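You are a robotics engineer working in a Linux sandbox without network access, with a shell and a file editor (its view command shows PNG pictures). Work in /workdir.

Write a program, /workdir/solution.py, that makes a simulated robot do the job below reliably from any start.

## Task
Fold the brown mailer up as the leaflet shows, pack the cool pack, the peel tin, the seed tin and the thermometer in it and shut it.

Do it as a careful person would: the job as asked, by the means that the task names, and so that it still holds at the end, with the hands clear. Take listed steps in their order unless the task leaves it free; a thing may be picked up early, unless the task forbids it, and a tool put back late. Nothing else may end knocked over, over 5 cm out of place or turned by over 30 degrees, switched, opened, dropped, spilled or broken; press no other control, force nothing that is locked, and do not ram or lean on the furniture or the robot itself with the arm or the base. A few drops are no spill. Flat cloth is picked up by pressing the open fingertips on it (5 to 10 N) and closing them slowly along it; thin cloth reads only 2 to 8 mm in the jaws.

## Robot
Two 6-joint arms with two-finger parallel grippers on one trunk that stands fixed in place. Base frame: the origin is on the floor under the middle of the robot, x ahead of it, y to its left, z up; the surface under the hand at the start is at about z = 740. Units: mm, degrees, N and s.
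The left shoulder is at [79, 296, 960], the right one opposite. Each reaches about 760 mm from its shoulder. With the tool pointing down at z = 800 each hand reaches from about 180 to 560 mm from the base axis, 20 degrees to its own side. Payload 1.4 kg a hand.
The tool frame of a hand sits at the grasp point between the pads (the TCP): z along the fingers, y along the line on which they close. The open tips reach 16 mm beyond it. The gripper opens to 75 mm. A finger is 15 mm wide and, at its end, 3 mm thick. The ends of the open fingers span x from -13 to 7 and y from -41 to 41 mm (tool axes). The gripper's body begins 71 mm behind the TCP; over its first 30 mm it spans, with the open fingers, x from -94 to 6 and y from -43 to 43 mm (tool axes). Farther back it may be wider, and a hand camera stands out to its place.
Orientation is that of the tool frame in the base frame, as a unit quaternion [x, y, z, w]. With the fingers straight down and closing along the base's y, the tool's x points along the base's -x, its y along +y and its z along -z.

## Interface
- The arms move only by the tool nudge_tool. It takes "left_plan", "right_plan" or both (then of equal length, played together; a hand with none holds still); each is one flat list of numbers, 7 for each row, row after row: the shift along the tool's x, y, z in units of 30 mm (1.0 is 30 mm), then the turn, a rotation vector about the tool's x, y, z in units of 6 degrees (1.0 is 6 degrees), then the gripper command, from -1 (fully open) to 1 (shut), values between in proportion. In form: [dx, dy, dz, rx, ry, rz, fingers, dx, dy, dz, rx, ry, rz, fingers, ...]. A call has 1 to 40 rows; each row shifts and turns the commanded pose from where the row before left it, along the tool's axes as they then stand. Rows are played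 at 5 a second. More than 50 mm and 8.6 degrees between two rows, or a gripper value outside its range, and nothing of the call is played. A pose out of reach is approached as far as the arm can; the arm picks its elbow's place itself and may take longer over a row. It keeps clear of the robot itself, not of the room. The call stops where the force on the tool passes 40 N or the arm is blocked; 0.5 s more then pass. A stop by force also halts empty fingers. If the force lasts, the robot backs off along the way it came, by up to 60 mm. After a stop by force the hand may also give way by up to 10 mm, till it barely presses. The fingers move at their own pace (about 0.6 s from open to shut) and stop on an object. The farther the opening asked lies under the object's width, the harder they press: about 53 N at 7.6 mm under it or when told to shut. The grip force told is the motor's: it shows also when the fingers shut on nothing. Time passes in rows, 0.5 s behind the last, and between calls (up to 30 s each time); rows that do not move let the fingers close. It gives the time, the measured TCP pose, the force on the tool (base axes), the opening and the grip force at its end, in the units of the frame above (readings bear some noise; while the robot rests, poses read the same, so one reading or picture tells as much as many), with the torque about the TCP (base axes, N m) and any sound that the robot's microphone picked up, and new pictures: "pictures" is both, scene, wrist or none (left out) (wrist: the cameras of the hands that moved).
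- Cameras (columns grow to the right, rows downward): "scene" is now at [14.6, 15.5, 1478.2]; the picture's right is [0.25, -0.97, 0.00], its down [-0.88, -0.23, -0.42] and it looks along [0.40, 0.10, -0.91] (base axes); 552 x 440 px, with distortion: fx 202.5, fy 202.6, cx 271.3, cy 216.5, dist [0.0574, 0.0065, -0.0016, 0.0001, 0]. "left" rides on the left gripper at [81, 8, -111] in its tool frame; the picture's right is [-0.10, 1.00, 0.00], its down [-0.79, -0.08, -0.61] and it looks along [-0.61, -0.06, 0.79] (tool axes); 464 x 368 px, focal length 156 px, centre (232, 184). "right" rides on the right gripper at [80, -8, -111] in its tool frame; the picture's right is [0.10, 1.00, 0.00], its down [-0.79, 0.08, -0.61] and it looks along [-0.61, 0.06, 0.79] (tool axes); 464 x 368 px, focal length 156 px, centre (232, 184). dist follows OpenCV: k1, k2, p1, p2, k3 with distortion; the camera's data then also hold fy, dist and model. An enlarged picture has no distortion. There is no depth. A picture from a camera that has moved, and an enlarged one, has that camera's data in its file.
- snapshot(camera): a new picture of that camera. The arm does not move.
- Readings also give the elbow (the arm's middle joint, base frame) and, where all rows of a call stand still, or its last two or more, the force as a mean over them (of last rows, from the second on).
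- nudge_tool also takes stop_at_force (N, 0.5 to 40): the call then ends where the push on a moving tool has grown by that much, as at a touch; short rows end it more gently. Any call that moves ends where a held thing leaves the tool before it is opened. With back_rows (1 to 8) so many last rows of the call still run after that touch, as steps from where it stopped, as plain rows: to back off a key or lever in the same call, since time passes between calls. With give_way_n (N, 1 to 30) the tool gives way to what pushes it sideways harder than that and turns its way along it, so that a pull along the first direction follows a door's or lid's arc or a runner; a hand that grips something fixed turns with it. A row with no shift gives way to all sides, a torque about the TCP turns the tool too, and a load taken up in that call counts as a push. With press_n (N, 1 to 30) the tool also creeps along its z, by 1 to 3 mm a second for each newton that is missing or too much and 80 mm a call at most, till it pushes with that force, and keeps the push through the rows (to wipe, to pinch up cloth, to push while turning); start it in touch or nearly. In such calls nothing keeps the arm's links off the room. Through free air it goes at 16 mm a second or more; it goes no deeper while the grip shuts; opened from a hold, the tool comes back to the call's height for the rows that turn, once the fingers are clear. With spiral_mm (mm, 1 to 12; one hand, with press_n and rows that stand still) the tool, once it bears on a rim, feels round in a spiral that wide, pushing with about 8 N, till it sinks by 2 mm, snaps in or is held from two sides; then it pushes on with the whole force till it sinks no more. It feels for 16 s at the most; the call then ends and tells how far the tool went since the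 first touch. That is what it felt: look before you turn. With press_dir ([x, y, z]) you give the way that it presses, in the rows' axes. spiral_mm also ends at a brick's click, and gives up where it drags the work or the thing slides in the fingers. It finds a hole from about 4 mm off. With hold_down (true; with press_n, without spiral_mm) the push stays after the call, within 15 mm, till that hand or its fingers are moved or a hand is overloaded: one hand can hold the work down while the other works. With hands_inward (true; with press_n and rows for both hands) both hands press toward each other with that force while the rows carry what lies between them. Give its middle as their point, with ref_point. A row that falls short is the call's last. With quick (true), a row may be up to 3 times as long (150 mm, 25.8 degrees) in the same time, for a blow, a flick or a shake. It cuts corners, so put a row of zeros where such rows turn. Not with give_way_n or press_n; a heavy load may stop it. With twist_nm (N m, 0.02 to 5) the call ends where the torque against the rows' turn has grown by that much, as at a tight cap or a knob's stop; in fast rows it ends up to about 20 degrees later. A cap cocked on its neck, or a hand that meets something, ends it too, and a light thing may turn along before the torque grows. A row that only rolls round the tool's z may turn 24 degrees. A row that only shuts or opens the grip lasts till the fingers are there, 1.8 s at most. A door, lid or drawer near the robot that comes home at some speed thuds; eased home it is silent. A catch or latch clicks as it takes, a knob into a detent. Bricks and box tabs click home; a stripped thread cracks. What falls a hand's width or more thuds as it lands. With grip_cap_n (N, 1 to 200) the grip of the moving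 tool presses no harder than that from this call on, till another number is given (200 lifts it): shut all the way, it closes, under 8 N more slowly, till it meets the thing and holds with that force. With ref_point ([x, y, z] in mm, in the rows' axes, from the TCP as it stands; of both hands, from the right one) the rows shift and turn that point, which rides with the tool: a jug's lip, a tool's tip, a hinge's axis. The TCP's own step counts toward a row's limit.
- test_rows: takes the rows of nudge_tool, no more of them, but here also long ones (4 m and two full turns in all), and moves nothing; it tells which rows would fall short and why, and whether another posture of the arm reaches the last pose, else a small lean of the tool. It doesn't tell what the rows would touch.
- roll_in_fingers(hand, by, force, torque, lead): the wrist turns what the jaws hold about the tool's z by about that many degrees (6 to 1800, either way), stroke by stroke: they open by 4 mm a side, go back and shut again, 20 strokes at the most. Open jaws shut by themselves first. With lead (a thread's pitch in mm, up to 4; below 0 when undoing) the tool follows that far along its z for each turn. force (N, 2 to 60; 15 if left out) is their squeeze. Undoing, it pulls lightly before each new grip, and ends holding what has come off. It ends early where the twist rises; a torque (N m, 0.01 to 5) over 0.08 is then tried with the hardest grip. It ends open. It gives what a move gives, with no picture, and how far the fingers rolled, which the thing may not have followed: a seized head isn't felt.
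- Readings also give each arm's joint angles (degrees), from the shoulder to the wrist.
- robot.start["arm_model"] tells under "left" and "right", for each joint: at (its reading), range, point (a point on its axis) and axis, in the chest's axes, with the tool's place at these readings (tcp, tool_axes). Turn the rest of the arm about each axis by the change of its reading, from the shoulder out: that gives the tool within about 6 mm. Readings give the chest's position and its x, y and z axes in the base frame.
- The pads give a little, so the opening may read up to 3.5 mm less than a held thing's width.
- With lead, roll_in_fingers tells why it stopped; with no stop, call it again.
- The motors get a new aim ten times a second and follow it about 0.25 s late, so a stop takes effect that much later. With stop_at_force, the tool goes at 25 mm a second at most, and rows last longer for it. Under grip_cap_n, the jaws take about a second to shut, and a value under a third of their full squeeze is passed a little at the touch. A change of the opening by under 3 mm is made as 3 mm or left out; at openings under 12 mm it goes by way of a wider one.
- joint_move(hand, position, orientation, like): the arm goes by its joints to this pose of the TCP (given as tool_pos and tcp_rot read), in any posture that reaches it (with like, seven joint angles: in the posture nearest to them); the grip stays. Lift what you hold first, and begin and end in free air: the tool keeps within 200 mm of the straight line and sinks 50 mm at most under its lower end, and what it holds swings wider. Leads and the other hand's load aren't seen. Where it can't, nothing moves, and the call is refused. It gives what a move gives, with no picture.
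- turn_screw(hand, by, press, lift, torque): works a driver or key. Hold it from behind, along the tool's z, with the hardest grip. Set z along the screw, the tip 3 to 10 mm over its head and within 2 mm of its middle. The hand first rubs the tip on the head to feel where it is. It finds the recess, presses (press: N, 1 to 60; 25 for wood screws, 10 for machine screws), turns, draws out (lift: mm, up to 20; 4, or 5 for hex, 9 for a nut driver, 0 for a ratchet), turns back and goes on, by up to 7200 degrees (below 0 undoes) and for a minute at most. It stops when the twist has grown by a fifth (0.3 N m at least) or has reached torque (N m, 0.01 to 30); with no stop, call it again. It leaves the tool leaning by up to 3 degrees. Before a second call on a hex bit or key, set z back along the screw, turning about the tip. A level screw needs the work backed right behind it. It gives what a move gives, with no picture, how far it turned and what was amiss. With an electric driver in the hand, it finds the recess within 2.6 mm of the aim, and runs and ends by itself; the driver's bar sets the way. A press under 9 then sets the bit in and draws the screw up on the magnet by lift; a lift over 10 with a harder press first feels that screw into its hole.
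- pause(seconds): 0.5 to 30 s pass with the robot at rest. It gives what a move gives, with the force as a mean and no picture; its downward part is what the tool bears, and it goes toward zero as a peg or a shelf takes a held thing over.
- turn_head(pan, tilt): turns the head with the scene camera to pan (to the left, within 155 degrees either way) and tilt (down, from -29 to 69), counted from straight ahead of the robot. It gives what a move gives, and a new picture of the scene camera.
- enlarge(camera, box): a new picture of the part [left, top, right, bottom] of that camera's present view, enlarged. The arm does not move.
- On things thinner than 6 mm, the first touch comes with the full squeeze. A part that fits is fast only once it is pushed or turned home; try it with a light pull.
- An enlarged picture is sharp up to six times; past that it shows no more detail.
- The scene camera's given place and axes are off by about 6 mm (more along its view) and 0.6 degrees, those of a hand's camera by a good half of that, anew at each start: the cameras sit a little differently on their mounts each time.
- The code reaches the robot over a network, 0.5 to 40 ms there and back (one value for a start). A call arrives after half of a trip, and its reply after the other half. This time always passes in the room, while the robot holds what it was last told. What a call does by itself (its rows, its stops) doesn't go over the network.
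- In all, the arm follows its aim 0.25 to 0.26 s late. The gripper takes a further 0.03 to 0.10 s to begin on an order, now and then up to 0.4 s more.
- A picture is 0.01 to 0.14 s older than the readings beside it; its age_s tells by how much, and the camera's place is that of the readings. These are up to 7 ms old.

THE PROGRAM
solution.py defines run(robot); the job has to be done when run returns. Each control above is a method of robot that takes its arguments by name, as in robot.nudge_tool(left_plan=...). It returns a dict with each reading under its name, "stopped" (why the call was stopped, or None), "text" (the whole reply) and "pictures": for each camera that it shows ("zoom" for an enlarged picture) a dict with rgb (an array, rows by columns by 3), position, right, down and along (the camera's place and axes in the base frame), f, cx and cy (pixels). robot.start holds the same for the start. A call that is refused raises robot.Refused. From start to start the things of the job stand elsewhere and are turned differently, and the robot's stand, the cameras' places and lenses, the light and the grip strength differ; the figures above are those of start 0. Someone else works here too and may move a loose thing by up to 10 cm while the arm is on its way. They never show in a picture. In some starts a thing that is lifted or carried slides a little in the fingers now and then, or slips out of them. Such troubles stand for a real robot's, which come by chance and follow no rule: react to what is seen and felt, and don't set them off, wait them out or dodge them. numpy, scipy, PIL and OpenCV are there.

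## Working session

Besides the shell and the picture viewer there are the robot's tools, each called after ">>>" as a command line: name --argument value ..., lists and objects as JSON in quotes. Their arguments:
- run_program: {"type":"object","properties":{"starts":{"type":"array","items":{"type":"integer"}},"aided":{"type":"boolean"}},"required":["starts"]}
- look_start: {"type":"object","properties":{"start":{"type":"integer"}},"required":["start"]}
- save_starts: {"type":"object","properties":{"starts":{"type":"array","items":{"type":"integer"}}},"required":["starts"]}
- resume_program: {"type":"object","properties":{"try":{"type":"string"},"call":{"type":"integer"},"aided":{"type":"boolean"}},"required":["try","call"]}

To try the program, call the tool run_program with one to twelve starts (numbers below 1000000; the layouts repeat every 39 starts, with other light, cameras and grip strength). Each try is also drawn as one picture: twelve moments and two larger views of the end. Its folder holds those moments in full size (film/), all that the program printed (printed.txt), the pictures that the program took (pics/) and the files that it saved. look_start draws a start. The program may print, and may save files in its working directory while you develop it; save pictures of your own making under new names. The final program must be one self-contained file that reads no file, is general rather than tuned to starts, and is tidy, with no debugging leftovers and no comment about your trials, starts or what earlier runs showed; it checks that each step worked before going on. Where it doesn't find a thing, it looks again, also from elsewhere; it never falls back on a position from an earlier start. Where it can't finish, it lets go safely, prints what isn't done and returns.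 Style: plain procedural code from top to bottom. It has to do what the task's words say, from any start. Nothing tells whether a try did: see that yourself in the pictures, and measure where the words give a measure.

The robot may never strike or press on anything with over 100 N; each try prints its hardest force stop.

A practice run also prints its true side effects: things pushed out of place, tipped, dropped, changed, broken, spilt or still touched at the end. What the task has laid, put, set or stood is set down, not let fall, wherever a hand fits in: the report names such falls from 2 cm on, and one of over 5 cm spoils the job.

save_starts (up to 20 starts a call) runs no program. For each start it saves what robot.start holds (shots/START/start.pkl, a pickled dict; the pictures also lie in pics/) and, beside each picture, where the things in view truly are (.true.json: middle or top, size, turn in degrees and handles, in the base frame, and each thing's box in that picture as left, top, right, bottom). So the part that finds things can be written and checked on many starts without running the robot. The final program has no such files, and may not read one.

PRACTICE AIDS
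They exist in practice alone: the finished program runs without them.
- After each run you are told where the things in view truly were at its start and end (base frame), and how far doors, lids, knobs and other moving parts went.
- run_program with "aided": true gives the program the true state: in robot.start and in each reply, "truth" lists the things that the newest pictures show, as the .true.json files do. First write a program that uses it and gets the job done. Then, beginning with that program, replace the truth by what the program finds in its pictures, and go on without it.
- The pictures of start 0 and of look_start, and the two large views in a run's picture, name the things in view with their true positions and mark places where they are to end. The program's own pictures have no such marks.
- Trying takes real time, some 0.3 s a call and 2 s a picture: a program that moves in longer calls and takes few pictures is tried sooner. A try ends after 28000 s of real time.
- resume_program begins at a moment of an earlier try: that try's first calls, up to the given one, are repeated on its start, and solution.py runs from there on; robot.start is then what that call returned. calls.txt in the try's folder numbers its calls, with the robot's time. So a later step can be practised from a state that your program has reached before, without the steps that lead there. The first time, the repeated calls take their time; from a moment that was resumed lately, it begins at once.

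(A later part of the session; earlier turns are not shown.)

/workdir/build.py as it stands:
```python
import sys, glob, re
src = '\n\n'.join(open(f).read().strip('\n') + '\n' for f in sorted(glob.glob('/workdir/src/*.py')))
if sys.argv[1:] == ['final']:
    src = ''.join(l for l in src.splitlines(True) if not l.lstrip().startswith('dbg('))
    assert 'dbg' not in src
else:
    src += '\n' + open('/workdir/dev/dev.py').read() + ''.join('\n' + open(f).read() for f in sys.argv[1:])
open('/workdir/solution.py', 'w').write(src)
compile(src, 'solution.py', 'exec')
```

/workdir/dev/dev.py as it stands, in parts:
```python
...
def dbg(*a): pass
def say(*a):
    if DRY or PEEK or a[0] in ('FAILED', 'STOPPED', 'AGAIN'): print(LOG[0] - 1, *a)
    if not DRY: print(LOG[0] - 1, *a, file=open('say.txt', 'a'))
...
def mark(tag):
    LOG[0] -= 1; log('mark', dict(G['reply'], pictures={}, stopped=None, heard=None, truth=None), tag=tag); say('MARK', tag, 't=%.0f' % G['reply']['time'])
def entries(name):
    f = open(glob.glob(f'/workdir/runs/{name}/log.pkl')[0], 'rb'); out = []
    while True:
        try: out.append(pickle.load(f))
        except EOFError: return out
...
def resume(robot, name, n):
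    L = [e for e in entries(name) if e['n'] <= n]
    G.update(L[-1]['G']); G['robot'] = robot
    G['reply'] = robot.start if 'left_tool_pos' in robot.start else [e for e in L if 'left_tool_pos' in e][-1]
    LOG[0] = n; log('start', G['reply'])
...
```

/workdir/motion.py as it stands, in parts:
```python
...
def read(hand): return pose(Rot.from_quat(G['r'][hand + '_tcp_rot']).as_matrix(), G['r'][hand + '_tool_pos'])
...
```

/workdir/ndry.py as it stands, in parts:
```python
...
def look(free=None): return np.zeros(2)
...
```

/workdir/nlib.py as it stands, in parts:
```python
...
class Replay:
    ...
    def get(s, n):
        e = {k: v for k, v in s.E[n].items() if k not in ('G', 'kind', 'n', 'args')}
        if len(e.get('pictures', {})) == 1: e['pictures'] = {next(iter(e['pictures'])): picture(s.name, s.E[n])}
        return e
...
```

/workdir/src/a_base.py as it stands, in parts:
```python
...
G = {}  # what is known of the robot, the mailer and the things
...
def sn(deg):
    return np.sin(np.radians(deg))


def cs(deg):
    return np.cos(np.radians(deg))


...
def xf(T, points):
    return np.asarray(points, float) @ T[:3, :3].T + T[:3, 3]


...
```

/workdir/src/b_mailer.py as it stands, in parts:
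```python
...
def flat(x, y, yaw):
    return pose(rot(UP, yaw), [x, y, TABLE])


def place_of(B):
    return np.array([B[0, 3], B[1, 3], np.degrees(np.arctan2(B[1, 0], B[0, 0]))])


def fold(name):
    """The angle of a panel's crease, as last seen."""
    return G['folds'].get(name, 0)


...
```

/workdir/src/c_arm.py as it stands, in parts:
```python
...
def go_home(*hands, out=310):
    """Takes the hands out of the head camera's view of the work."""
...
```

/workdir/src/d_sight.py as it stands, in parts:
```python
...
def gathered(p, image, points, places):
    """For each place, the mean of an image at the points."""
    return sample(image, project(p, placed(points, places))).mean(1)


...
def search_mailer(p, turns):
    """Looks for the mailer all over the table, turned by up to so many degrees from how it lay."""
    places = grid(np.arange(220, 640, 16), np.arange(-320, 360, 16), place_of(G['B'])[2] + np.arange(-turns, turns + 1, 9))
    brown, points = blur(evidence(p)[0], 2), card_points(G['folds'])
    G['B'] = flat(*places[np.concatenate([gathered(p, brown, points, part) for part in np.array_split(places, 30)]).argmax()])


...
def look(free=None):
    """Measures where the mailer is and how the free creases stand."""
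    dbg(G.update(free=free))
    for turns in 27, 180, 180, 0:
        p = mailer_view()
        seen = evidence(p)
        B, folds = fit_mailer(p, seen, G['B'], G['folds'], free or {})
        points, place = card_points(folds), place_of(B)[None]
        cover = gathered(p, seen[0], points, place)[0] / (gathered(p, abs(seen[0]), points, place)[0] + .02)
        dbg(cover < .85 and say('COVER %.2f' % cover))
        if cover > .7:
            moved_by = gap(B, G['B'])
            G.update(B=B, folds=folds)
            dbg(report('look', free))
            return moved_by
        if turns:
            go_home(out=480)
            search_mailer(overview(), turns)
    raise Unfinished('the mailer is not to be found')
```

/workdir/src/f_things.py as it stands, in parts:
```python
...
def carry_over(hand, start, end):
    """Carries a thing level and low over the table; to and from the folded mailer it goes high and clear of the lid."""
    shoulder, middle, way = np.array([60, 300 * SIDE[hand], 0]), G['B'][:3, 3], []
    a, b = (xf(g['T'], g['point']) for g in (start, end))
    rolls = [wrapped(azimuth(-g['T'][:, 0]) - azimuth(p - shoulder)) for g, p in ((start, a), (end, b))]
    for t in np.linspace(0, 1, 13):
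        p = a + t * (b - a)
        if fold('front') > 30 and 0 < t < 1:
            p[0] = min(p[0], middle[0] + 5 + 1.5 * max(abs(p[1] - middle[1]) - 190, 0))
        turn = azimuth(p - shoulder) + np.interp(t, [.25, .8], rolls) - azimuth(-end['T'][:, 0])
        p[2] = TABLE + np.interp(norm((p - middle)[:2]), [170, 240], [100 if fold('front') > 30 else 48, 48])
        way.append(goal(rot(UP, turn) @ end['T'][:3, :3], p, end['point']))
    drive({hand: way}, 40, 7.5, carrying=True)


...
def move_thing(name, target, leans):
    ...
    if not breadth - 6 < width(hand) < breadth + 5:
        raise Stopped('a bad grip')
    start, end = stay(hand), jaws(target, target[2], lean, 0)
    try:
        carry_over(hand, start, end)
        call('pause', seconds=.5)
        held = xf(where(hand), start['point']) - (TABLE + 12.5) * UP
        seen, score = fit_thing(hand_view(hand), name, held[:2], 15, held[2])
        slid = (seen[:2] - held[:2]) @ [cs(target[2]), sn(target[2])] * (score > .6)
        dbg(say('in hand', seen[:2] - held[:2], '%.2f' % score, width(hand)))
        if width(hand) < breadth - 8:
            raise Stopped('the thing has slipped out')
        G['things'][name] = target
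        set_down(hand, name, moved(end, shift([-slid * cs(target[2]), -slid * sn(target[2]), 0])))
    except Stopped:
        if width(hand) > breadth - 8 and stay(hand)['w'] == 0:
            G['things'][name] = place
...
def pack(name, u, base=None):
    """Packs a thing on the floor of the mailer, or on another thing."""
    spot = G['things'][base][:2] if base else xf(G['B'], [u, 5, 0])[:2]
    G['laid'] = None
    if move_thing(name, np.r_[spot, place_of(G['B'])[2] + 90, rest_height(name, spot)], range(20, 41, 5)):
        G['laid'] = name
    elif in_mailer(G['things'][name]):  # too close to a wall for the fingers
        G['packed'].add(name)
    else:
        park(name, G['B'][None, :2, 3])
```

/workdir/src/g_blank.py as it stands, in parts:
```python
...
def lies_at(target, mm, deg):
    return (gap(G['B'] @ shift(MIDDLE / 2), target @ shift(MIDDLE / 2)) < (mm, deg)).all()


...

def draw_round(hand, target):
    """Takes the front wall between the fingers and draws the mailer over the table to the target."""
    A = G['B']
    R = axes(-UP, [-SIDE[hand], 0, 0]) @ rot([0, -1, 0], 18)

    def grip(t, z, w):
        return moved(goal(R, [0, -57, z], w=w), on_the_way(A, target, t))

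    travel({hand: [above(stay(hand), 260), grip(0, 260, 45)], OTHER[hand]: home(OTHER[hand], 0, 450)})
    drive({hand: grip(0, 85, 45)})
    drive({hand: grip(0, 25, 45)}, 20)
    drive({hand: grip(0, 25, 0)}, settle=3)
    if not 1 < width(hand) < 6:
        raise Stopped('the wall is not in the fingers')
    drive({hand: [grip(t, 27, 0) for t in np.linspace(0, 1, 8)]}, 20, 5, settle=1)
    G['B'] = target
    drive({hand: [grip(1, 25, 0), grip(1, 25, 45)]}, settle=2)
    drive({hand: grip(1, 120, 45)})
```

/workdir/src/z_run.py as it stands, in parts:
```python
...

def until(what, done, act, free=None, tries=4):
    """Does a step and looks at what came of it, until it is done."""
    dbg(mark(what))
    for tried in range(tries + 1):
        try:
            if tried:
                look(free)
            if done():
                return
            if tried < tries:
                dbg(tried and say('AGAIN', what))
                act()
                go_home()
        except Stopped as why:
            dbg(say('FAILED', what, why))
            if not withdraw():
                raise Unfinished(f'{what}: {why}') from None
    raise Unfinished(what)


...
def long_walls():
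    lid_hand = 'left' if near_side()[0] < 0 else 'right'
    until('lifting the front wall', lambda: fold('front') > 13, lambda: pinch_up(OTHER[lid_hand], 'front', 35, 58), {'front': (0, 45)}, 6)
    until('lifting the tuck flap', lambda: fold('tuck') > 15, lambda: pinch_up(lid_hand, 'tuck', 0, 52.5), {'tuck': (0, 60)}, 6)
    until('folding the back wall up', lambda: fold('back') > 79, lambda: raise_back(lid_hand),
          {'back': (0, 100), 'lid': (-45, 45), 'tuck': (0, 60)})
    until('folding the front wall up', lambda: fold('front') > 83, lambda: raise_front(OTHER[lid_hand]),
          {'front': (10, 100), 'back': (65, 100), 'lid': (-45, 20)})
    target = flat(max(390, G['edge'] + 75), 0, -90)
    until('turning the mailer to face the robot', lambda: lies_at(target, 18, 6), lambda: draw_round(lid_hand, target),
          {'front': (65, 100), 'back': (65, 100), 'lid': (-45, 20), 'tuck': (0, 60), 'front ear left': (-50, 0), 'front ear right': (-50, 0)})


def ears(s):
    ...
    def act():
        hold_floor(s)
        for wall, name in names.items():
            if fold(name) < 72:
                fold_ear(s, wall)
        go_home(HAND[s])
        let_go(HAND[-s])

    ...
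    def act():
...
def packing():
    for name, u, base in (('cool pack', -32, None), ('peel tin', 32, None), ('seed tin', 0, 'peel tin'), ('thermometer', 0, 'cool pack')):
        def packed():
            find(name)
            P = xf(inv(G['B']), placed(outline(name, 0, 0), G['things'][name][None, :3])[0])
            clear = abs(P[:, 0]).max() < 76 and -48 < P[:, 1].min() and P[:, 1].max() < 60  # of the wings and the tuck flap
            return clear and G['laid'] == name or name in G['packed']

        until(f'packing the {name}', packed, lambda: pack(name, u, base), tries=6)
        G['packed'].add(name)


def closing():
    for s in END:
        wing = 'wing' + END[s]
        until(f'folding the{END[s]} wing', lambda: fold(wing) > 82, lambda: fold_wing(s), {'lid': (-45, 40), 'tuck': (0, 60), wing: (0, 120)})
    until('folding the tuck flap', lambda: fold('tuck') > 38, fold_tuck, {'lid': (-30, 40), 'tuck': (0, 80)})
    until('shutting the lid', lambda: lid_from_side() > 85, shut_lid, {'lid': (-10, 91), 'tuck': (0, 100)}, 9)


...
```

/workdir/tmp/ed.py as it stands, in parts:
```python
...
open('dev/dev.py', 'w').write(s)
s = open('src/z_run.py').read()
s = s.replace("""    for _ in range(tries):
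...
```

```bash
cd /workdir && python3 - <<'E'
import re
def sub(f,a,b):
    s=open(f).read(); assert s.count(a)==1,(f,a,s.count(a)); open(f,'w').write(s.replace(a,b))
sub('src/f_things.py','''            p[0] = min(p[0], middle[0] + 5 + 1.5 * max(abs(p[1] - middle[1]) - 190, 0))
''','''            u, v, z = xf(inv(G['B']), p)
            p = xf(G['B'], [u, min(v, 5 + 1.5 * max(abs(u) - 190, 0)), z])
''')
sub('src/f_things.py','range(20, 41, 5))','(20, 25, 30))')
sub('src/f_things.py','''        slid = (seen[:2] - held[:2]) @ [cs(target[2]), sn(target[2])] * (score > .6)''','''        slid = np.clip((seen[:2] - held[:2]) @ [cs(target[2]), sn(target[2])], -12, 12) * (score > .6)''')
sub('src/g_blank.py','''def draw_round(hand, target):
    """Takes the front wall between the fingers and draws the mailer over the table to the target."""
    A = G['B']
''','''def draw_round(target):
    """Takes the front wall between the fingers and draws the mailer over the table to the target."""
    A, hand = G['B'], 'left' if G['B'][0, 0] > 0 else 'right'
''')
s=open('src/g_blank.py').read(); i=s.index('def draw_round'); s=s[:i]+s[i:].replace(', 45)',', 38)'); open('src/g_blank.py','w').write(s)
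sub('src/z_run.py','draw_round(lid_hand, target)','draw_round(target)')
sub('src/z_run.py','''-50, 0), 'front ear right': (-50, 0)})
''','''-50, 0), 'front ear right': (-50, 0)})
    G['work place'] = target
''')
sub('src/z_run.py','''    """Does a step and looks at what came of it, until it is done."""
    dbg(mark(what))
    for tried in range(tries + 1):
        try:
            if tried:
                look(free)
            if done():
                return
            if tried < tries:
                dbg(tried and say('AGAIN', what))
                act()
                go_home()
''','''    """Does a step and looks at what came of it, until it is done; a mailer that has strayed is first drawn back."""
    dbg(mark(what))
    for tried in range(tries + 1):
        try:
            if tried:
                look(free)
            if done():
                return
            if tried < tries:
                dbg(tried and say('AGAIN', what))
                if 'work place' in G and fold('lid') < 12 and not lies_at(G['work place'], 28, 7):
                    dbg(say('AGAIN: strayed', place_of(G['B'])))
                    draw_round(G['work place'])
                else:
                    act()
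                go_home()
''')
sub('src/z_run.py','free=None, tries=4','free=None, tries=5')
sub('src/z_run.py',"pack(name, u, base), tries=6","pack(name, u, base), tries=8")
E
sed -n '/^def draw_round/,$p' src/g_blank.py
cat > tmp/x.py <<'E'
def run(robot):
    resume(robot,'111_start31',351)
    G['work place']=flat(390,0,-90)
    look()
    packing(); closing()
E
python3 build.py tmp/x.py; grep -n "^35[0-9] \|^36[0-9] " runs/111_start31/calls.txt | head -20; python3 - <<'E'
exec(open('/workdir/nlib.py').read())
print([(e['n'],e['kind'],e.get('time')) for e in entries('111_start31') if 347<=e['n']<=353])
E
```

```text
def draw_round(target):
    """Takes the front wall between the fingers and draws the mailer over the table to the target."""
    A, hand = G['B'], 'left' if G['B'][0, 0] > 0 else 'right'
    R = axes(-UP, [-SIDE[hand], 0, 0]) @ rot([0, -1, 0], 18)

    def grip(t, z, w):
        return moved(goal(R, [0, -57, z], w=w), on_the_way(A, target, t))

    travel({hand: [above(stay(hand), 260), grip(0, 260, 38)], OTHER[hand]: home(OTHER[hand], 0, 450)})
    drive({hand: grip(0, 85, 38)})
    drive({hand: grip(0, 25, 38)}, 20)
    drive({hand: grip(0, 25, 0)}, settle=3)
    if not 1 < width(hand) < 6:
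        raise Stopped('the wall is not in the fingers')
    drive({hand: [grip(t, 27, 0) for t in np.linspace(0, 1, 8)]}, 20, 5, settle=1)
    G['B'] = target
    drive({hand: [grip(1, 25, 0), grip(1, 25, 38)]}, settle=2)
    drive({hand: grip(1, 120, 38)})
350:350 696.4 s joint_move
351:351 696.4 s enlarge
352:352 707.8 s enlarge
353:353 712.9 s nudge_tool
354:354 712.9 s snapshot
355:355 714.8 s nudge_tool
356:356 717.6 s nudge_tool
357:357 721.4 s nudge_tool
358:358 722.4 s pause
359:359 722.4 s snapshot
360:360 725.1 s nudge_tool
361:361 726.3 s nudge_tool
362:362 728.0 s nudge_tool
363:363 730.4 s nudge_tool
364:364 731.2 s joint_move
365:365 731.9 s joint_move
366:366 731.9 s enlarge
367:367 741.7 s nudge_tool
368:368 742.4 s joint_move
369:369 743.1 s joint_move
[(347, 'nudge_tool', 692.5), (348, 'nudge_tool', 695.0), (349, 'joint_move', 695.7), (350, 'joint_move', 696.4), (351, 'enlarge', None), (351, 'mark', 696.4), (352, 'enlarge', None), (353, 'nudge_tool', 712.9)]
```

```bash
cd /workdir && python3 - <<'E'
def sub(f,a,b):
    s=open(f).read(); assert s.count(a)==1,(f,a,s.count(a)); open(f,'w').write(s.replace(a,b))
sub('src/b_mailer.py','''def fold(name):''','''def mailer_is_at(B):
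    """Notes the mailer's place; what is packed has gone along."""
    for name in G['packed']:
        *place, z = G['things'][name]
        G['things'][name] = np.r_[place_of(B @ inv(G['B']) @ flat(*place)), z]
    G['B'] = B


def fold(name):''')
sub('src/d_sight.py','''    G['B'] = flat(*places[np.concatenate([gathered(p, brown, points, part) for part in np.array_split(places, 30)]).argmax()])
''','''    scores = np.concatenate([gathered(p, brown, points, part) for part in np.array_split(places, 30)])
    mailer_is_at(flat(*places[scores.argmax()]))
''')
sub('src/d_sight.py','''            G.update(B=B, folds=folds)
''','''            mailer_is_at(B)
            G['folds'] = folds
''')
sub('src/g_blank.py',"    G['B'] = target\n","    mailer_is_at(target)\n")
E
cat > tmp/x.py <<'E'
def run(robot):
    resume(robot,'111_start31',351)
    G['work place']=flat(390,0,-90)
    look()
    packing()
    for t in flat(430,40,-65), flat(370,-40,-115):
        draw_round(t); go_home(); look()
    closing()
E
python3 build.py tmp/x.py
```

```text
(no output)
```

>>> resume_program --try "111_start31" --call 351 --aided true

```text
start 31: the program ran to its end; ended at 1066 s after 201 calls; force stops 1, the hardest at 40 N; side effects: none; picture: runs/112_start31/film.png
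truly, at the start (base frame, mm): brown mailer middle [426.0, -22.0, 741.0], turned -2.0 degrees; cool pack middle [598.0, 411.0, 749.0], turned 89.0 degrees; brown mailer inside top [426.0, -18.0, 743.0], turned -2.0 degrees; peel tin middle [435.0, 367.0, 749.0], turned 122.0 degrees; seed tin middle [339.0, -241.0, 749.0], turned -48.0 degrees; thermometer middle [527.0, -224.0, 748.0], turned 45.0 degrees; brown mailer left front ear middle [309.0, -102.0, 741.0], turned to -0.0 degrees (shut 90.0, open 0.0); brown mailer left outer wall middle [304.0, -18.0, 741.0], turned to -0.0 degrees (shut 90.0, open 0.0); brown mailer left wall top middle [271.0, -17.0, 741.0], turned to -0.0 degrees (shut 90.0, open 0.0); brown mailer front wall middle [424.0, -107.0, 741.0], turned to 0.0 degrees (shut 90.0, open 0.0); brown mailer left inner wall middle [240.0, -16.0, 741.0], turned to -0.0 degrees (shut 90.0, open 0.0); brown mailer left back ear middle [314.0, 66.0, 741.0], turned to 0.0 degrees (shut 90.0, open 0.0); brown mailer back wall middle [429.0, 64.0, 741.0], turned to -0.0 degrees (shut 90.0, open 0.0); brown mailer right front ear middle [538.0, -109.0, 741.0], turned to -0.0 degrees (shut 90.0, open 0.0); brown mailer right outer wall middle [549.0, -25.0, 741.0], turned to -0.0 degrees (shut 90.0, open 0.0); brown mailer left lid wing middle [328.0, 152.0, 741.0], turned to 0.0 degrees (shut 90.0, open 0.0)
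truly, at the end (base frame, mm): brown mailer middle [405.0, 7.0, 741.0], turned -89.0 degrees; brown mailer left wall top middle [402.0, 98.0, 800.0], turned to 86.4 degrees (shut 90.0, open 0.0); brown mailer left front ear middle [370.0, 97.0, 770.0], turned to 89.5 degrees (shut 90.0, open 0.0); brown mailer right wall top middle [407.0, -83.0, 799.0], turned to 91.5 degrees (shut 90.0, open 0.0); brown mailer right front ear middle [375.0, -84.0, 770.0], turned to 89.5 degrees (shut 90.0, open 0.0); brown mailer left outer wall middle [402.0, 101.0, 771.0], turned to 89.5 degrees (shut 90.0, open 0.0); brown mailer right outer wall middle [407.0, -86.0, 771.0], turned to 89.5 degrees (shut 90.0, open 0.0); brown mailer left inner wall middle [402.0, 94.0, 771.0], turned to 92.8 degrees (shut 90.0, open 0.0); brown mailer left lid wing middle [403.0, 87.0, 776.0], turned to 95.2 degrees (shut 90.0, open 0.0); brown mailer right inner wall middle [407.0, -79.0, 771.0], turned to 87.8 degrees (shut 90.0, open 0.0); brown mailer right lid wing middle [407.0, -72.0, 776.0], turned to 96.2 degrees (shut 90.0, open 0.0); brown mailer front wall middle [348.0, 6.0, 770.0], turned to 89.1 degrees (shut 90.0, open 0.0); brown mailer tuck flap middle [351.0, 6.0, 769.0], turned to 88.5 degrees (shut 90.0, open 0.0); brown mailer lid middle [405.0, 7.0, 797.0], turned to 91.1 degrees (shut 90.0, open 0.0); brown mailer back wall middle [460.0, 9.0, 771.0], turned to 91.3 degrees (shut 90.0, open 0.0)
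truly, parts that move: brown mailer left front ear turns from 90 (shut) to 0 (open) degrees: -0 at the start, -55.9 to 131.4 on the way, 89.5 at the end; brown mailer left outer wall turns from 90 (shut) to 0 (open) degrees: -0 at the start, -0.2 to 90.5 on the way, 89.5 at the end; brown mailer left wall top turns from 90 (shut) to 0 (open) degrees: -0 at the start, -1.3 to 99.3 on the way, 86.4 at the end; brown mailer front wall turns from 90 (shut) to 0 (open) degrees: 0 at the start, 0 to 154.1 on the way, 89.1 at the end; brown mailer left inner wall turns from 90 (shut) to 0 (open) degrees: -0 at the start, -0 to 109 on the way, 92.8 at the end; brown mailer left back ear turns from 90 (shut) to 0 (open) degrees: 0 at the start, -32 to 146.5 on the way, 89.5 at the end; brown mailer back wall turns from 90 (shut) to 0 (open) degrees: -0 at the start, -0.3 to 149.1 on the way, 91.3 at the end; brown mailer right front ear turns from 90 (shut) to 0 (open) degrees: -0 at the start, -55.9 to 147.4 on the way, 89.5 at the end
365 AGAIN packing the cool pack
471 AGAIN folding the right wing
537 STOPPED stopped in row 8 (right hand): the held thing left the tool; the commanded pose
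```

```bash
cd /workdir && python3 build.py
```

```text
(no output)
```

>>> run_program --starts '[37,38,25,70,55,58,59,60,62,91,63,61]' --aided true

```text
start 37: the program ran to its end; ended at 949 s after 516 calls; force stops 1, the hardest at 40 N; side effects: none; picture: runs/113_start37/film.png
truly, at the start (base frame, mm): brown mailer middle [490.0, -124.0, 741.0], turned -17.0 degrees; cool pack middle [518.0, 209.0, 749.0], turned 56.0 degrees; brown mailer inside top [491.0, -120.0, 743.0], turned -17.0 degrees; peel tin middle [362.0, 112.0, 749.0], turned -84.0 degrees; seed tin middle [371.0, -349.0, 749.0], turned 1.0 degrees; thermometer middle [384.0, -435.0, 748.0], turned -104.0 degrees; brown mailer left front ear middle [356.0, -170.0, 741.0], turned to -0.0 degrees (shut 90.0, open 0.0); brown mailer front wall middle [465.0, -205.0, 741.0], turned to 0.0 degrees (shut 90.0, open 0.0); brown mailer left outer wall middle [373.0, -88.0, 741.0], turned to -0.0 degrees (shut 90.0, open 0.0); brown mailer left wall top middle [342.0, -78.0, 741.0], turned to -0.0 degrees (shut 90.0, open 0.0); brown mailer left inner wall middle [312.0, -69.0, 741.0], turned to -0.0 degrees (shut 90.0, open 0.0); brown mailer left back ear middle [405.0, -10.0, 741.0], turned to 0.0 degrees (shut 90.0, open 0.0); brown mailer right front ear middle [575.0, -238.0, 741.0], turned to -0.0 degrees (shut 90.0, open 0.0); brown mailer back wall middle [515.0, -42.0, 741.0], turned to -0.0 degrees (shut 90.0, open 0.0); brown mailer right outer wall middle [607.0, -160.0, 741.0], turned to -0.0 degrees (shut 90.0, open 0.0); brown mailer right wall top middle [638.0, -169.0, 741.0], turned to 0.0 degrees (shut 90.0, open 0.0)
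truly, at the end (base frame, mm): brown mailer middle [403.0, 17.0, 741.0], turned -92.0 degrees; brown mailer left wall top middle [406.0, 107.0, 799.0], turned to 92.1 degrees (shut 90.0, open 0.0); brown mailer left front ear middle [374.0, 108.0, 770.0], turned to 89.5 degrees (shut 90.0, open 0.0); brown mailer left outer wall middle [406.0, 110.0, 771.0], turned to 89.5 degrees (shut 90.0, open 0.0); brown mailer left inner wall middle [406.0, 103.0, 771.0], turned to 87.2 degrees (shut 90.0, open 0.0); brown mailer left lid wing middle [406.0, 98.0, 776.0], turned to 93.2 degrees (shut 90.0, open 0.0); brown mailer right wall top middle [400.0, -73.0, 799.0], turned to 91.2 degrees (shut 90.0, open 0.0); brown mailer right front ear middle [368.0, -72.0, 770.0], turned to 89.5 degrees (shut 90.0, open 0.0); brown mailer right outer wall middle [400.0, -77.0, 771.0], turned to 89.5 degrees (shut 90.0, open 0.0); brown mailer right inner wall middle [400.0, -69.0, 771.0], turned to 88.1 degrees (shut 90.0, open 0.0); brown mailer right lid wing middle [401.0, -63.0, 776.0], turned to 96.1 degrees (shut 90.0, open 0.0); brown mailer front wall middle [346.0, 19.0, 770.0], turned to 89.1 degrees (shut 90.0, open 0.0); brown mailer tuck flap middle [349.0, 19.0, 769.0], turned to 88.5 degrees (shut 90.0, open 0.0); brown mailer lid middle [403.0, 17.0, 797.0], turned to 91.1 degrees (shut 90.0, open 0.0); brown mailer back wall middle [459.0, 15.0, 771.0], turned to 91.3 degrees (shut 90.0, open 0.0)
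truly, parts that move: brown mailer left front ear turns from 90 (shut) to 0 (open) degrees: -0 at the start, -35.5 to 149.4 on the way, 89.5 at the end; brown mailer front wall turns from 90 (shut) to 0 (open) degrees: 0 at the start, 0 to 148.6 on the way, 89.1 at the end; brown mailer left outer wall turns from 90 (shut) to 0 (open) degrees: -0 at the start, -0.5 to 90.5 on the way, 89.5 at the end; brown mailer left wall top turns from 90 (shut) to 0 (open) degrees: -0 at the start, -0.8 to 99.4 on the way, 92.1 at the end; brown mailer left inner wall turns from 90 (shut) to 0 (open) degrees: -0 at the start, -0 to 110.1 on the way, 87.2 at the end; brown mailer left back ear turns from 90 (shut) to 0 (open) degrees: 0 at the start, -40.1 to 144 on the way, 89.5 at the end; brown mailer right front ear turns from 90 (shut) to 0 (open) degrees: -0 at the start, -35.5 to 145.1 on the way, 89.5 at the end; brown mailer back wall turns from 90 (shut) to 0 (open) degrees: -0 at the start, -0.2 to 151.1 on the way, 91.3 at the end
86 STOPPED stopped in row 17 (left hand): the force on the tool passed its limit at 40 N (t
86 FAILED sliding the blank into place stopped in row 17 (left hand): the force on the tool passed its limit at 40 N (the readings are from after the stop); the commanded pose is now the measured one
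94 AGAIN sliding the blank into place
102 AGAIN sliding the blank into place
168 STOPPED stopped in row 6 (left hand): the held thing left the tool; the commanded pose i
298 STOPPED stopped in row 4 (right hand): the held thing left the tool; the commanded pose 
300 STOPPED stopped in row 7 (right hand): the held thing left the tool; the commanded pose 
344 STOPPED stopped in row 8 (left hand): the held thing left the tool; the commanded pose i
497 STOPPED stopped in row 6 (right hand): the held thing left the tool; the commanded pose 
500 STOPPED stopped in row 2 (right hand): the held thing left the tool; the commanded pose 
The mailer is folded, packed and shut.

start 38: the program ran to its end; ended at 948 s after 516 calls; force stops 1, the hardest at 40 N; side effects: none; picture: runs/113_start38/film.png
truly, at the start (base frame, mm): brown mailer middle [507.0, -41.0, 741.0], turned 55.0 degrees; cool pack middle [339.0, 364.0, 749.0], turned -30.0 degrees; brown mailer inside top [504.0, -39.0, 743.0], turned 55.0 degrees; peel tin middle [334.0, 250.0, 749.0], turned 141.0 degrees; seed tin middle [286.0, -258.0, 749.0], turned 128.0 degrees; thermometer middle [398.0, -351.0, 748.0], turned 62.0 degrees; brown mailer tuck flap middle [303.0, 103.0, 741.0], turned to -0.0 degrees (shut 90.0, open 0.0); brown mailer left lid wing middle [308.0, -27.0, 741.0], turned to 0.0 degrees (shut 90.0, open 0.0); brown mailer lid middle [369.0, 57.0, 741.0], turned to -0.0 degrees (shut 90.0, open 0.0); brown mailer right lid wing middle [428.0, 142.0, 741.0], turned to 0.0 degrees (shut 90.0, open 0.0); brown mailer back wall middle [437.0, 8.0, 741.0], turned to -0.0 degrees (shut 90.0, open 0.0); brown mailer left back ear middle [372.0, -86.0, 741.0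], turned to 0.0 degrees (shut 90.0, open 0.0); brown mailer left inner wall middle [399.0, -193.0, 741.0], turned to 0.0 degrees (shut 90.0, open 0.0); brown mailer left wall top middle [417.0, -168.0, 741.0], turned to 0.0 degrees (shut 90.0, open 0.0); brown mailer left outer wall middle [436.0, -141.0, 741.0], turned to -0.0 degrees (shut 90.0, open 0.0); brown mailer right back ear middle [505.0, 101.0, 741.0], turned to 0.0 degrees (shut 90.0, open 0.0)
truly, at the end (base frame, mm): brown mailer middle [409.0, 17.0, 741.0], turned -89.0 degrees; brown mailer left wall top middle [408.0, 107.0, 799.0], turned to 92.8 degrees (shut 90.0, open 0.0); brown mailer left front ear middle [376.0, 107.0, 770.0], turned to 89.5 degrees (shut 90.0, open 0.0); brown mailer left outer wall middle [408.0, 111.0, 771.0], turned to 89.5 degrees (shut 90.0, open 0.0); brown mailer left inner wall middle [408.0, 103.0, 771.0], turned to 86.5 degrees (shut 90.0, open 0.0); brown mailer left lid wing middle [408.0, 97.0, 776.0], turned to 95.1 degrees (shut 90.0, open 0.0); brown mailer right wall top middle [411.0, -73.0, 800.0], turned to 83.3 degrees (shut 90.0, open 0.0); brown mailer right front ear middle [379.0, -74.0, 770.0], turned to 89.5 degrees (shut 90.0, open 0.0); brown mailer right outer wall middle [411.0, -77.0, 771.0], turned to 89.6 degrees (shut 90.0, open 0.0); brown mailer right inner wall middle [411.0, -69.0, 772.0], turned to 95.9 degrees (shut 90.0, open 0.0); brown mailer right lid wing middle [411.0, -63.0, 776.0], turned to 95.6 degrees (shut 90.0, open 0.0); brown mailer front wall middle [353.0, 16.0, 770.0], turned to 89.1 degrees (shut 90.0, open 0.0); brown mailer tuck flap middle [356.0, 16.0, 769.0], turned to 88.4 degrees (shut 90.0, open 0.0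); brown mailer lid middle [410.0, 17.0, 797.0], turned to 91.1 degrees (shut 90.0, open 0.0); brown mailer back wall middle [465.0, 18.0, 771.0], turned to 91.3 degrees (shut 90.0, open 0.0)
truly, parts that move: brown mailer tuck flap turns from 90 (shut) to 0 (open) degrees: -0 at the start, -0 to 125.2 on the way, 88.4 at the end; brown mailer left lid wing turns from 90 (shut) to 0 (open) degrees: 0 at the start, 0 to 160.6 on the way, 95.1 at the end; brown mailer lid turns from 90 (shut) to 0 (open) degrees: -0 at the start, -48.9 to 91.1 on the way, 91.1 at the end; brown mailer right lid wing turns from 90 (shut) to 0 (open) degrees: 0 at the start, -6.6 to 161.4 on the way, 95.6 at the end; brown mailer back wall turns from 90 (shut) to 0 (open) degrees: -0 at the start, -0.1 to 148.2 on the way, 91.3 at the end; brown mailer left back ear turns from 90 (shut) to 0 (open) degrees: 0 at the start, -28.2 to 143.1 on the way, 89.5 at the end; brown mailer left inner wall turns from 90 (shut) to 0 (open) degrees: 0 at the start, -0.1 to 109.8 on the way, 86.5 at the end; brown mailer left wall top turns from 90 (shut) to 0 (open) degrees: 0 at the start, -0.5 to 99.4 on the way, 92.8 at the end
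96 AGAIN sliding the blank into place
201 STOPPED stopped in row 16 (left hand): the force on the tool passed its limit at 40 N (t
294 STOPPED stopped in row 8 (right hand): the held thing left the tool; the commanded pose 
341 STOPPED stopped in row 8 (left hand): the held thing left the tool; the commanded pose i
The mailer is folded, packed and shut.

start 25: the program ran to its end; ended at 950 s after 516 calls; force stops 1, the hardest at 40 N; side effects: none; picture: runs/113_start25/film.png
truly, at the start (base frame, mm): brown mailer middle [487.0, 157.0, 741.0], turned -152.0 degrees; cool pack middle [490.0, 368.0, 749.0], turned -148.0 degrees; brown mailer inside top [489.0, 154.0, 743.0], turned -152.0 degrees; peel tin middle [598.0, 354.0, 749.0], turned -67.0 degrees; seed tin middle [360.0, -350.0, 749.0], turned -57.0 degrees; thermometer middle [488.0, -176.0, 748.0], turned -2.0 degrees; brown mailer right inner wall middle [323.0, 70.0, 741.0], turned to 0.0 degrees (shut 90.0, open 0.0); brown mailer right back ear middle [425.0, 29.0, 741.0], turned to 0.0 degrees (shut 90.0, open 0.0); brown mailer right lid wing middle [476.0, -42.0, 741.0], turned to 0.0 degrees (shut 90.0, open 0.0); brown mailer right wall top middle [351.0, 84.0, 741.0], turned to 0.0 degrees (shut 90.0, open 0.0); brown mailer right outer wall middle [379.0, 100.0, 741.0], turned to -0.0 degrees (shut 90.0, open 0.0); brown mailer lid middle [567.0, 7.0, 741.0], turned to -0.0 degrees (shut 90.0, open 0.0); brown mailer right front ear middle [346.0, 178.0, 741.0], turned to -0.0 degrees (shut 90.0, open 0.0); brown mailer back wall middle [528.0, 81.0, 741.0], turned to -0.0 degrees (shut 90.0, open 0.0); brown mailer tuck flap middle [605.0, -63.0, 741.0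], turned to -0.0 degrees (shut 90.0, open 0.0); brown mailer front wall middle [447.0, 232.0, 741.0], turned to 0.0 degrees (shut 90.0, open 0.0)
truly, at the end (base frame, mm): brown mailer middle [390.0, 2.0, 741.0], turned -90.0 degrees; brown mailer left wall top middle [389.0, 92.0, 799.0], turned to 93.0 degrees (shut 90.0, open 0.0); brown mailer right wall top middle [391.0, -88.0, 799.0], turned to 91.6 degrees (shut 90.0, open 0.0); brown mailer left front ear middle [357.0, 92.0, 770.0], turned to 89.5 degrees (shut 90.0, open 0.0); brown mailer right front ear middle [359.0, -88.0, 770.0], turned to 89.5 degrees (shut 90.0, open 0.0); brown mailer left outer wall middle [389.0, 96.0, 771.0], turned to 89.5 degrees (shut 90.0, open 0.0); brown mailer right outer wall middle [391.0, -91.0, 771.0], turned to 89.5 degrees (shut 90.0, open 0.0); brown mailer left inner wall middle [389.0, 88.0, 771.0], turned to 86.3 degrees (shut 90.0, open 0.0); brown mailer right inner wall middle [391.0, -84.0, 771.0], turned to 87.6 degrees (shut 90.0, open 0.0); brown mailer left lid wing middle [390.0, 82.0, 776.0], turned to 94.5 degrees (shut 90.0, open 0.0); brown mailer right lid wing middle [391.0, -78.0, 776.0], turned to 95.8 degrees (shut 90.0, open 0.0); brown mailer front wall middle [333.0, 2.0, 770.0], turned to 89.1 degrees (shut 90.0, open 0.0); brown mailer tuck flap middle [336.0, 2.0, 769.0], turned to 88.5 degrees (shut 90.0, open 0.0); brown mailer lid middle [390.0, 2.0, 797.0], turned to 91.1 degrees (shut 90.0, open 0.0); brown mailer back wall middle [446.0, 2.0, 771.0], turned to 91.3 degrees (shut 90.0, open 0.0)
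truly, parts that move: brown mailer right inner wall turns from 90 (shut) to 0 (open) degrees: 0 at the start, 0 to 109.3 on the way, 87.6 at the end; brown mailer right back ear turns from 90 (shut) to 0 (open) degrees: 0 at the start, -37.1 to 142.4 on the way, 89.5 at the end; brown mailer right lid wing turns from 90 (shut) to 0 (open) degrees: 0 at the start, 0 to 165 on the way, 95.8 at the end; brown mailer right wall top turns from 90 (shut) to 0 (open) degrees: 0 at the start, -0.2 to 94 on the way, 91.6 at the end; brown mailer right outer wall turns from 90 (shut) to 0 (open) degrees: -0 at the start, -0.6 to 90.4 on the way, 89.5 at the end; brown mailer lid turns from 90 (shut) to 0 (open) degrees: -0 at the start, -51.8 to 91.1 on the way, 91.1 at the end; brown mailer right front ear turns from 90 (shut) to 0 (open) degrees: -0 at the start, -35.3 to 147.7 on the way, 89.5 at the end; brown mailer back wall turns from 90 (shut) to 0 (open) degrees: -0 at the start, -0.1 to 150.3 on the way, 91.3 at the end
49 FAILED moving the cool pack aside a bad grip
89 STOPPED stopped in row 15 (right hand): the force on the tool passed its limit at 40 N (
89 FAILED sliding the blank into place stopped in row 15 (right hand): the force on the tool passed its limit at 40 N (the readings are from after the stop); the commanded pose is now the measured one
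97 AGAIN sliding the blank into place
105 AGAIN sliding the blank into place
172 STOPPED stopped in row 6 (right hand): the held thing left the tool; the commanded pose 
302 STOPPED stopped in row 4 (right hand): the held thing left the tool; the commanded pose 
304 STOPPED stopped in row 8 (right hand): the held thing left the tool; the commanded pose 
The mailer is folded, packed and shut.

start 70: the program ran to its end; ended at 998 s after 549 calls; force stops 1, the hardest at 40 N; side effects: none; picture: runs/113_start70/film.png
truly, at the start (base frame, mm): brown mailer middle [426.0, -22.0, 741.0], turned -2.0 degrees; cool pack middle [598.0, 411.0, 749.0], turned 89.0 degrees; brown mailer inside top [426.0, -18.0, 743.0], turned -2.0 degrees; peel tin middle [435.0, 367.0, 749.0], turned 122.0 degrees; seed tin middle [339.0, -241.0, 749.0], turned -48.0 degrees; thermometer middle [527.0, -224.0, 748.0], turned 45.0 degrees; brown mailer left front ear middle [309.0, -102.0, 741.0], turned to -0.0 degrees (shut 90.0, open 0.0); brown mailer left wall top middle [271.0, -17.0, 741.0], turned to -0.0 degrees (shut 90.0, open 0.0); brown mailer left inner wall middle [240.0, -16.0, 741.0], turned to -0.0 degrees (shut 90.0, open 0.0); brown mailer left outer wall middle [304.0, -18.0, 741.0], turned to -0.0 degrees (shut 90.0, open 0.0); brown mailer left back ear middle [314.0, 66.0, 741.0], turned to 0.0 degrees (shut 90.0, open 0.0); brown mailer front wall middle [424.0, -107.0, 741.0], turned to 0.0 degrees (shut 90.0, open 0.0); brown mailer back wall middle [429.0, 64.0, 741.0], turned to -0.0 degrees (shut 90.0, open 0.0); brown mailer left lid wing middle [328.0, 152.0, 741.0], turned to 0.0 degrees (shut 90.0, open 0.0); brown mailer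 right front ear middle [538.0, -109.0, 741.0], turned to -0.0 degrees (shut 90.0, open 0.0); brown mailer lid middle [431.0, 148.0, 741.0], turned to -0.0 degrees (shut 90.0, open 0.0)
truly, at the end (base frame, mm): brown mailer middle [414.0, 7.0, 741.0], turned -90.0 degrees; brown mailer left wall top middle [414.0, 97.0, 799.0], turned to 93.1 degrees (shut 90.0, open 0.0); brown mailer left front ear middle [382.0, 97.0, 770.0], turned to 89.5 degrees (shut 90.0, open 0.0); brown mailer right wall top middle [414.0, -84.0, 799.0], turned to 91.9 degrees (shut 90.0, open 0.0); brown mailer right front ear middle [382.0, -83.0, 770.0], turned to 89.5 degrees (shut 90.0, open 0.0); brown mailer left outer wall middle [414.0, 100.0, 771.0], turned to 89.5 degrees (shut 90.0, open 0.0); brown mailer right outer wall middle [414.0, -87.0, 771.0], turned to 89.5 degrees (shut 90.0, open 0.0); brown mailer left inner wall middle [414.0, 93.0, 771.0], turned to 86.2 degrees (shut 90.0, open 0.0); brown mailer left lid wing middle [414.0, 87.0, 776.0], turned to 94.7 degrees (shut 90.0, open 0.0); brown mailer right inner wall middle [414.0, -80.0, 771.0], turned to 87.4 degrees (shut 90.0, open 0.0); brown mailer right lid wing middle [414.0, -73.0, 776.0], turned to 96.7 degrees (shut 90.0, open 0.0); brown mailer front wall middle [357.0, 7.0, 770.0], turned to 89.1 degrees (shut 90.0, open 0.0); brown mailer tuck flap middle [360.0, 7.0, 769.0], turned to 88.4 degrees (shut 90.0, open 0.0); brown mailer lid middle [414.0, 7.0, 797.0], turned to 91.1 degrees (shut 90.0, open 0.0); brown mailer back wall middle [470.0, 7.0, 771.0], turned to 91.3 degrees (shut 90.0, open 0.0)
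truly, parts that move: brown mailer left front ear turns from 90 (shut) to 0 (open) degrees: -0 at the start, -52.9 to 152.2 on the way, 89.5 at the end; brown mailer left wall top turns from 90 (shut) to 0 (open) degrees: -0 at the start, -0.8 to 99.4 on the way, 93.1 at the end; brown mailer left inner wall turns from 90 (shut) to 0 (open) degrees: -0 at the start, -0.1 to 108 on the way, 86.2 at the end; brown mailer left outer wall turns from 90 (shut) to 0 (open) degrees: -0 at the start, -0.2 to 90.4 on the way, 89.5 at the end; brown mailer left back ear turns from 90 (shut) to 0 (open) degrees: 0 at the start, -28.2 to 145.1 on the way, 89.5 at the end; brown mailer front wall turns from 90 (shut) to 0 (open) degrees: 0 at the start, 0 to 153.2 on the way, 89.1 at the end; brown mailer back wall turns from 90 (shut) to 0 (open) degrees: -0 at the start, -0.4 to 148.2 on the way, 91.3 at the end; brown mailer left lid wing turns from 90 (shut) to 0 (open) degrees: 0 at the start, 0 to 159.8 on the way, 94.7 at the end
52 STOPPED stopped in row 5 (right hand): the held thing left the tool; the commanded pose 
52 FAILED moving the seed tin aside stopped in row 5 (right hand): the held thing left the tool; the commanded pose is now the measured one
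61 AGAIN moving the seed tin aside
163 STOPPED stopped in row 6 (left hand): the held thing left the tool; the commanded pose i
232 STOPPED stopped in row 16 (left hand): the force on the tool passed its limit at 40 N (t
232 FAILED folding the right ears in stopped in row 16 (left hand): the force on the tool passed its limit at 40 N (the readings are from after the stop); the commanded pose is now the measured one
240 AGAIN folding the right ears in
251 AGAIN folding the right ears in
318 STOPPED stopped in row 8 (right hand): the held thing left the tool; the commanded pose 
403 FAILED packing the peel tin a bad grip
417 AGAIN packing the peel tin
The mailer is folded, packed and shut.

start 55: the program ran to its end; ended at 954 s after 520 calls; force stops 2, the hardest at 40 N; side effects: none; picture: runs/113_start55/film.png
truly, at the start (base frame, mm): brown mailer middle [311.0, 61.0, 741.0], turned -8.0 degrees; cool pack middle [257.0, 406.0, 749.0], turned 79.0 degrees; brown mailer inside top [312.0, 65.0, 743.0], turned -8.0 degrees; peel tin middle [391.0, 410.0, 749.0], turned 61.0 degrees; seed tin middle [265.0, -301.0, 749.0], turned -75.0 degrees; thermometer middle [327.0, -138.0, 748.0], turned -161.0 degrees; brown mailer lid middle [336.0, 228.0, 741.0], turned to -0.0 degrees (shut 90.0, open 0.0); brown mailer front wall middle [299.0, -23.0, 741.0], turned to 0.0 degrees (shut 90.0, open 0.0); brown mailer tuck flap middle [348.0, 308.0, 741.0], turned to -0.0 degrees (shut 90.0, open 0.0); brown mailer left lid wing middle [234.0, 245.0, 741.0], turned to 0.0 degrees (shut 90.0, open 0.0); brown mailer right front ear middle [412.0, -39.0, 741.0], turned to -0.0 degrees (shut 90.0, open 0.0); brown mailer back wall middle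 [324.0, 146.0, 741.0], turned to -0.0 degrees (shut 90.0, open 0.0); brown mailer right lid wing middle [438.0, 214.0, 741.0], turned to 0.0 degrees (shut 90.0, open 0.0); brown mailer left back ear middle [210.0, 161.0, 741.0], turned to 0.0 degrees (shut 90.0, open 0.0); brown mailer right outer wall middle [432.0, 43.0, 741.0], turned to -0.0 degrees (shut 90.0, open 0.0); brown mailer left front ear middle [185.0, -6.0, 741.0], turned to -0.0 degrees (shut 90.0, open 0.0)
truly, at the end (base frame, mm): brown mailer middle [409.0, 17.0, 741.0], turned -90.0 degrees; brown mailer left wall top middle [409.0, 107.0, 799.0], turned to 92.9 degrees (shut 90.0, open 0.0); brown mailer left front ear middle [377.0, 107.0, 770.0], turned to 89.5 degrees (shut 90.0, open 0.0); brown mailer left outer wall middle [409.0, 111.0, 771.0], turned to 89.5 degrees (shut 90.0, open 0.0); brown mailer left inner wall middle [409.0, 104.0, 771.0], turned to 86.4 degrees (shut 90.0, open 0.0); brown mailer left lid wing middle [409.0, 98.0, 776.0], turned to 94.0 degrees (shut 90.0, open 0.0); brown mailer right wall top middle [409.0, -73.0, 799.0], turned to 91.7 degrees (shut 90.0, open 0.0); brown mailer right front ear middle [377.0, -73.0, 770.0], turned to 89.5 degrees (shut 90.0, open 0.0); brown mailer right outer wall middle [409.0, -76.0, 771.0], turned to 89.5 degrees (shut 90.0, open 0.0); brown mailer right inner wall middle [409.0, -69.0, 771.0], turned to 87.6 degrees (shut 90.0, open 0.0); brown mailer right lid wing middle [409.0, -62.0, 776.0], turned to 96.4 degrees (shut 90.0, open 0.0); brown mailer front wall middle [352.0, 17.0, 770.0], turned to 89.1 degrees (shut 90.0, open 0.0); brown mailer tuck flap middle [355.0, 17.0, 769.0], turned to 88.5 degrees (shut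 90.0, open 0.0); brown mailer lid middle [409.0, 17.0, 797.0], turned to 91.1 degrees (shut 90.0, open 0.0); brown mailer back wall middle [465.0, 17.0, 771.0], turned to 91.3 degrees (shut 90.0, open 0.0); leaflet middle [694.0, 106.0, 873.0], turned -81.0 degrees
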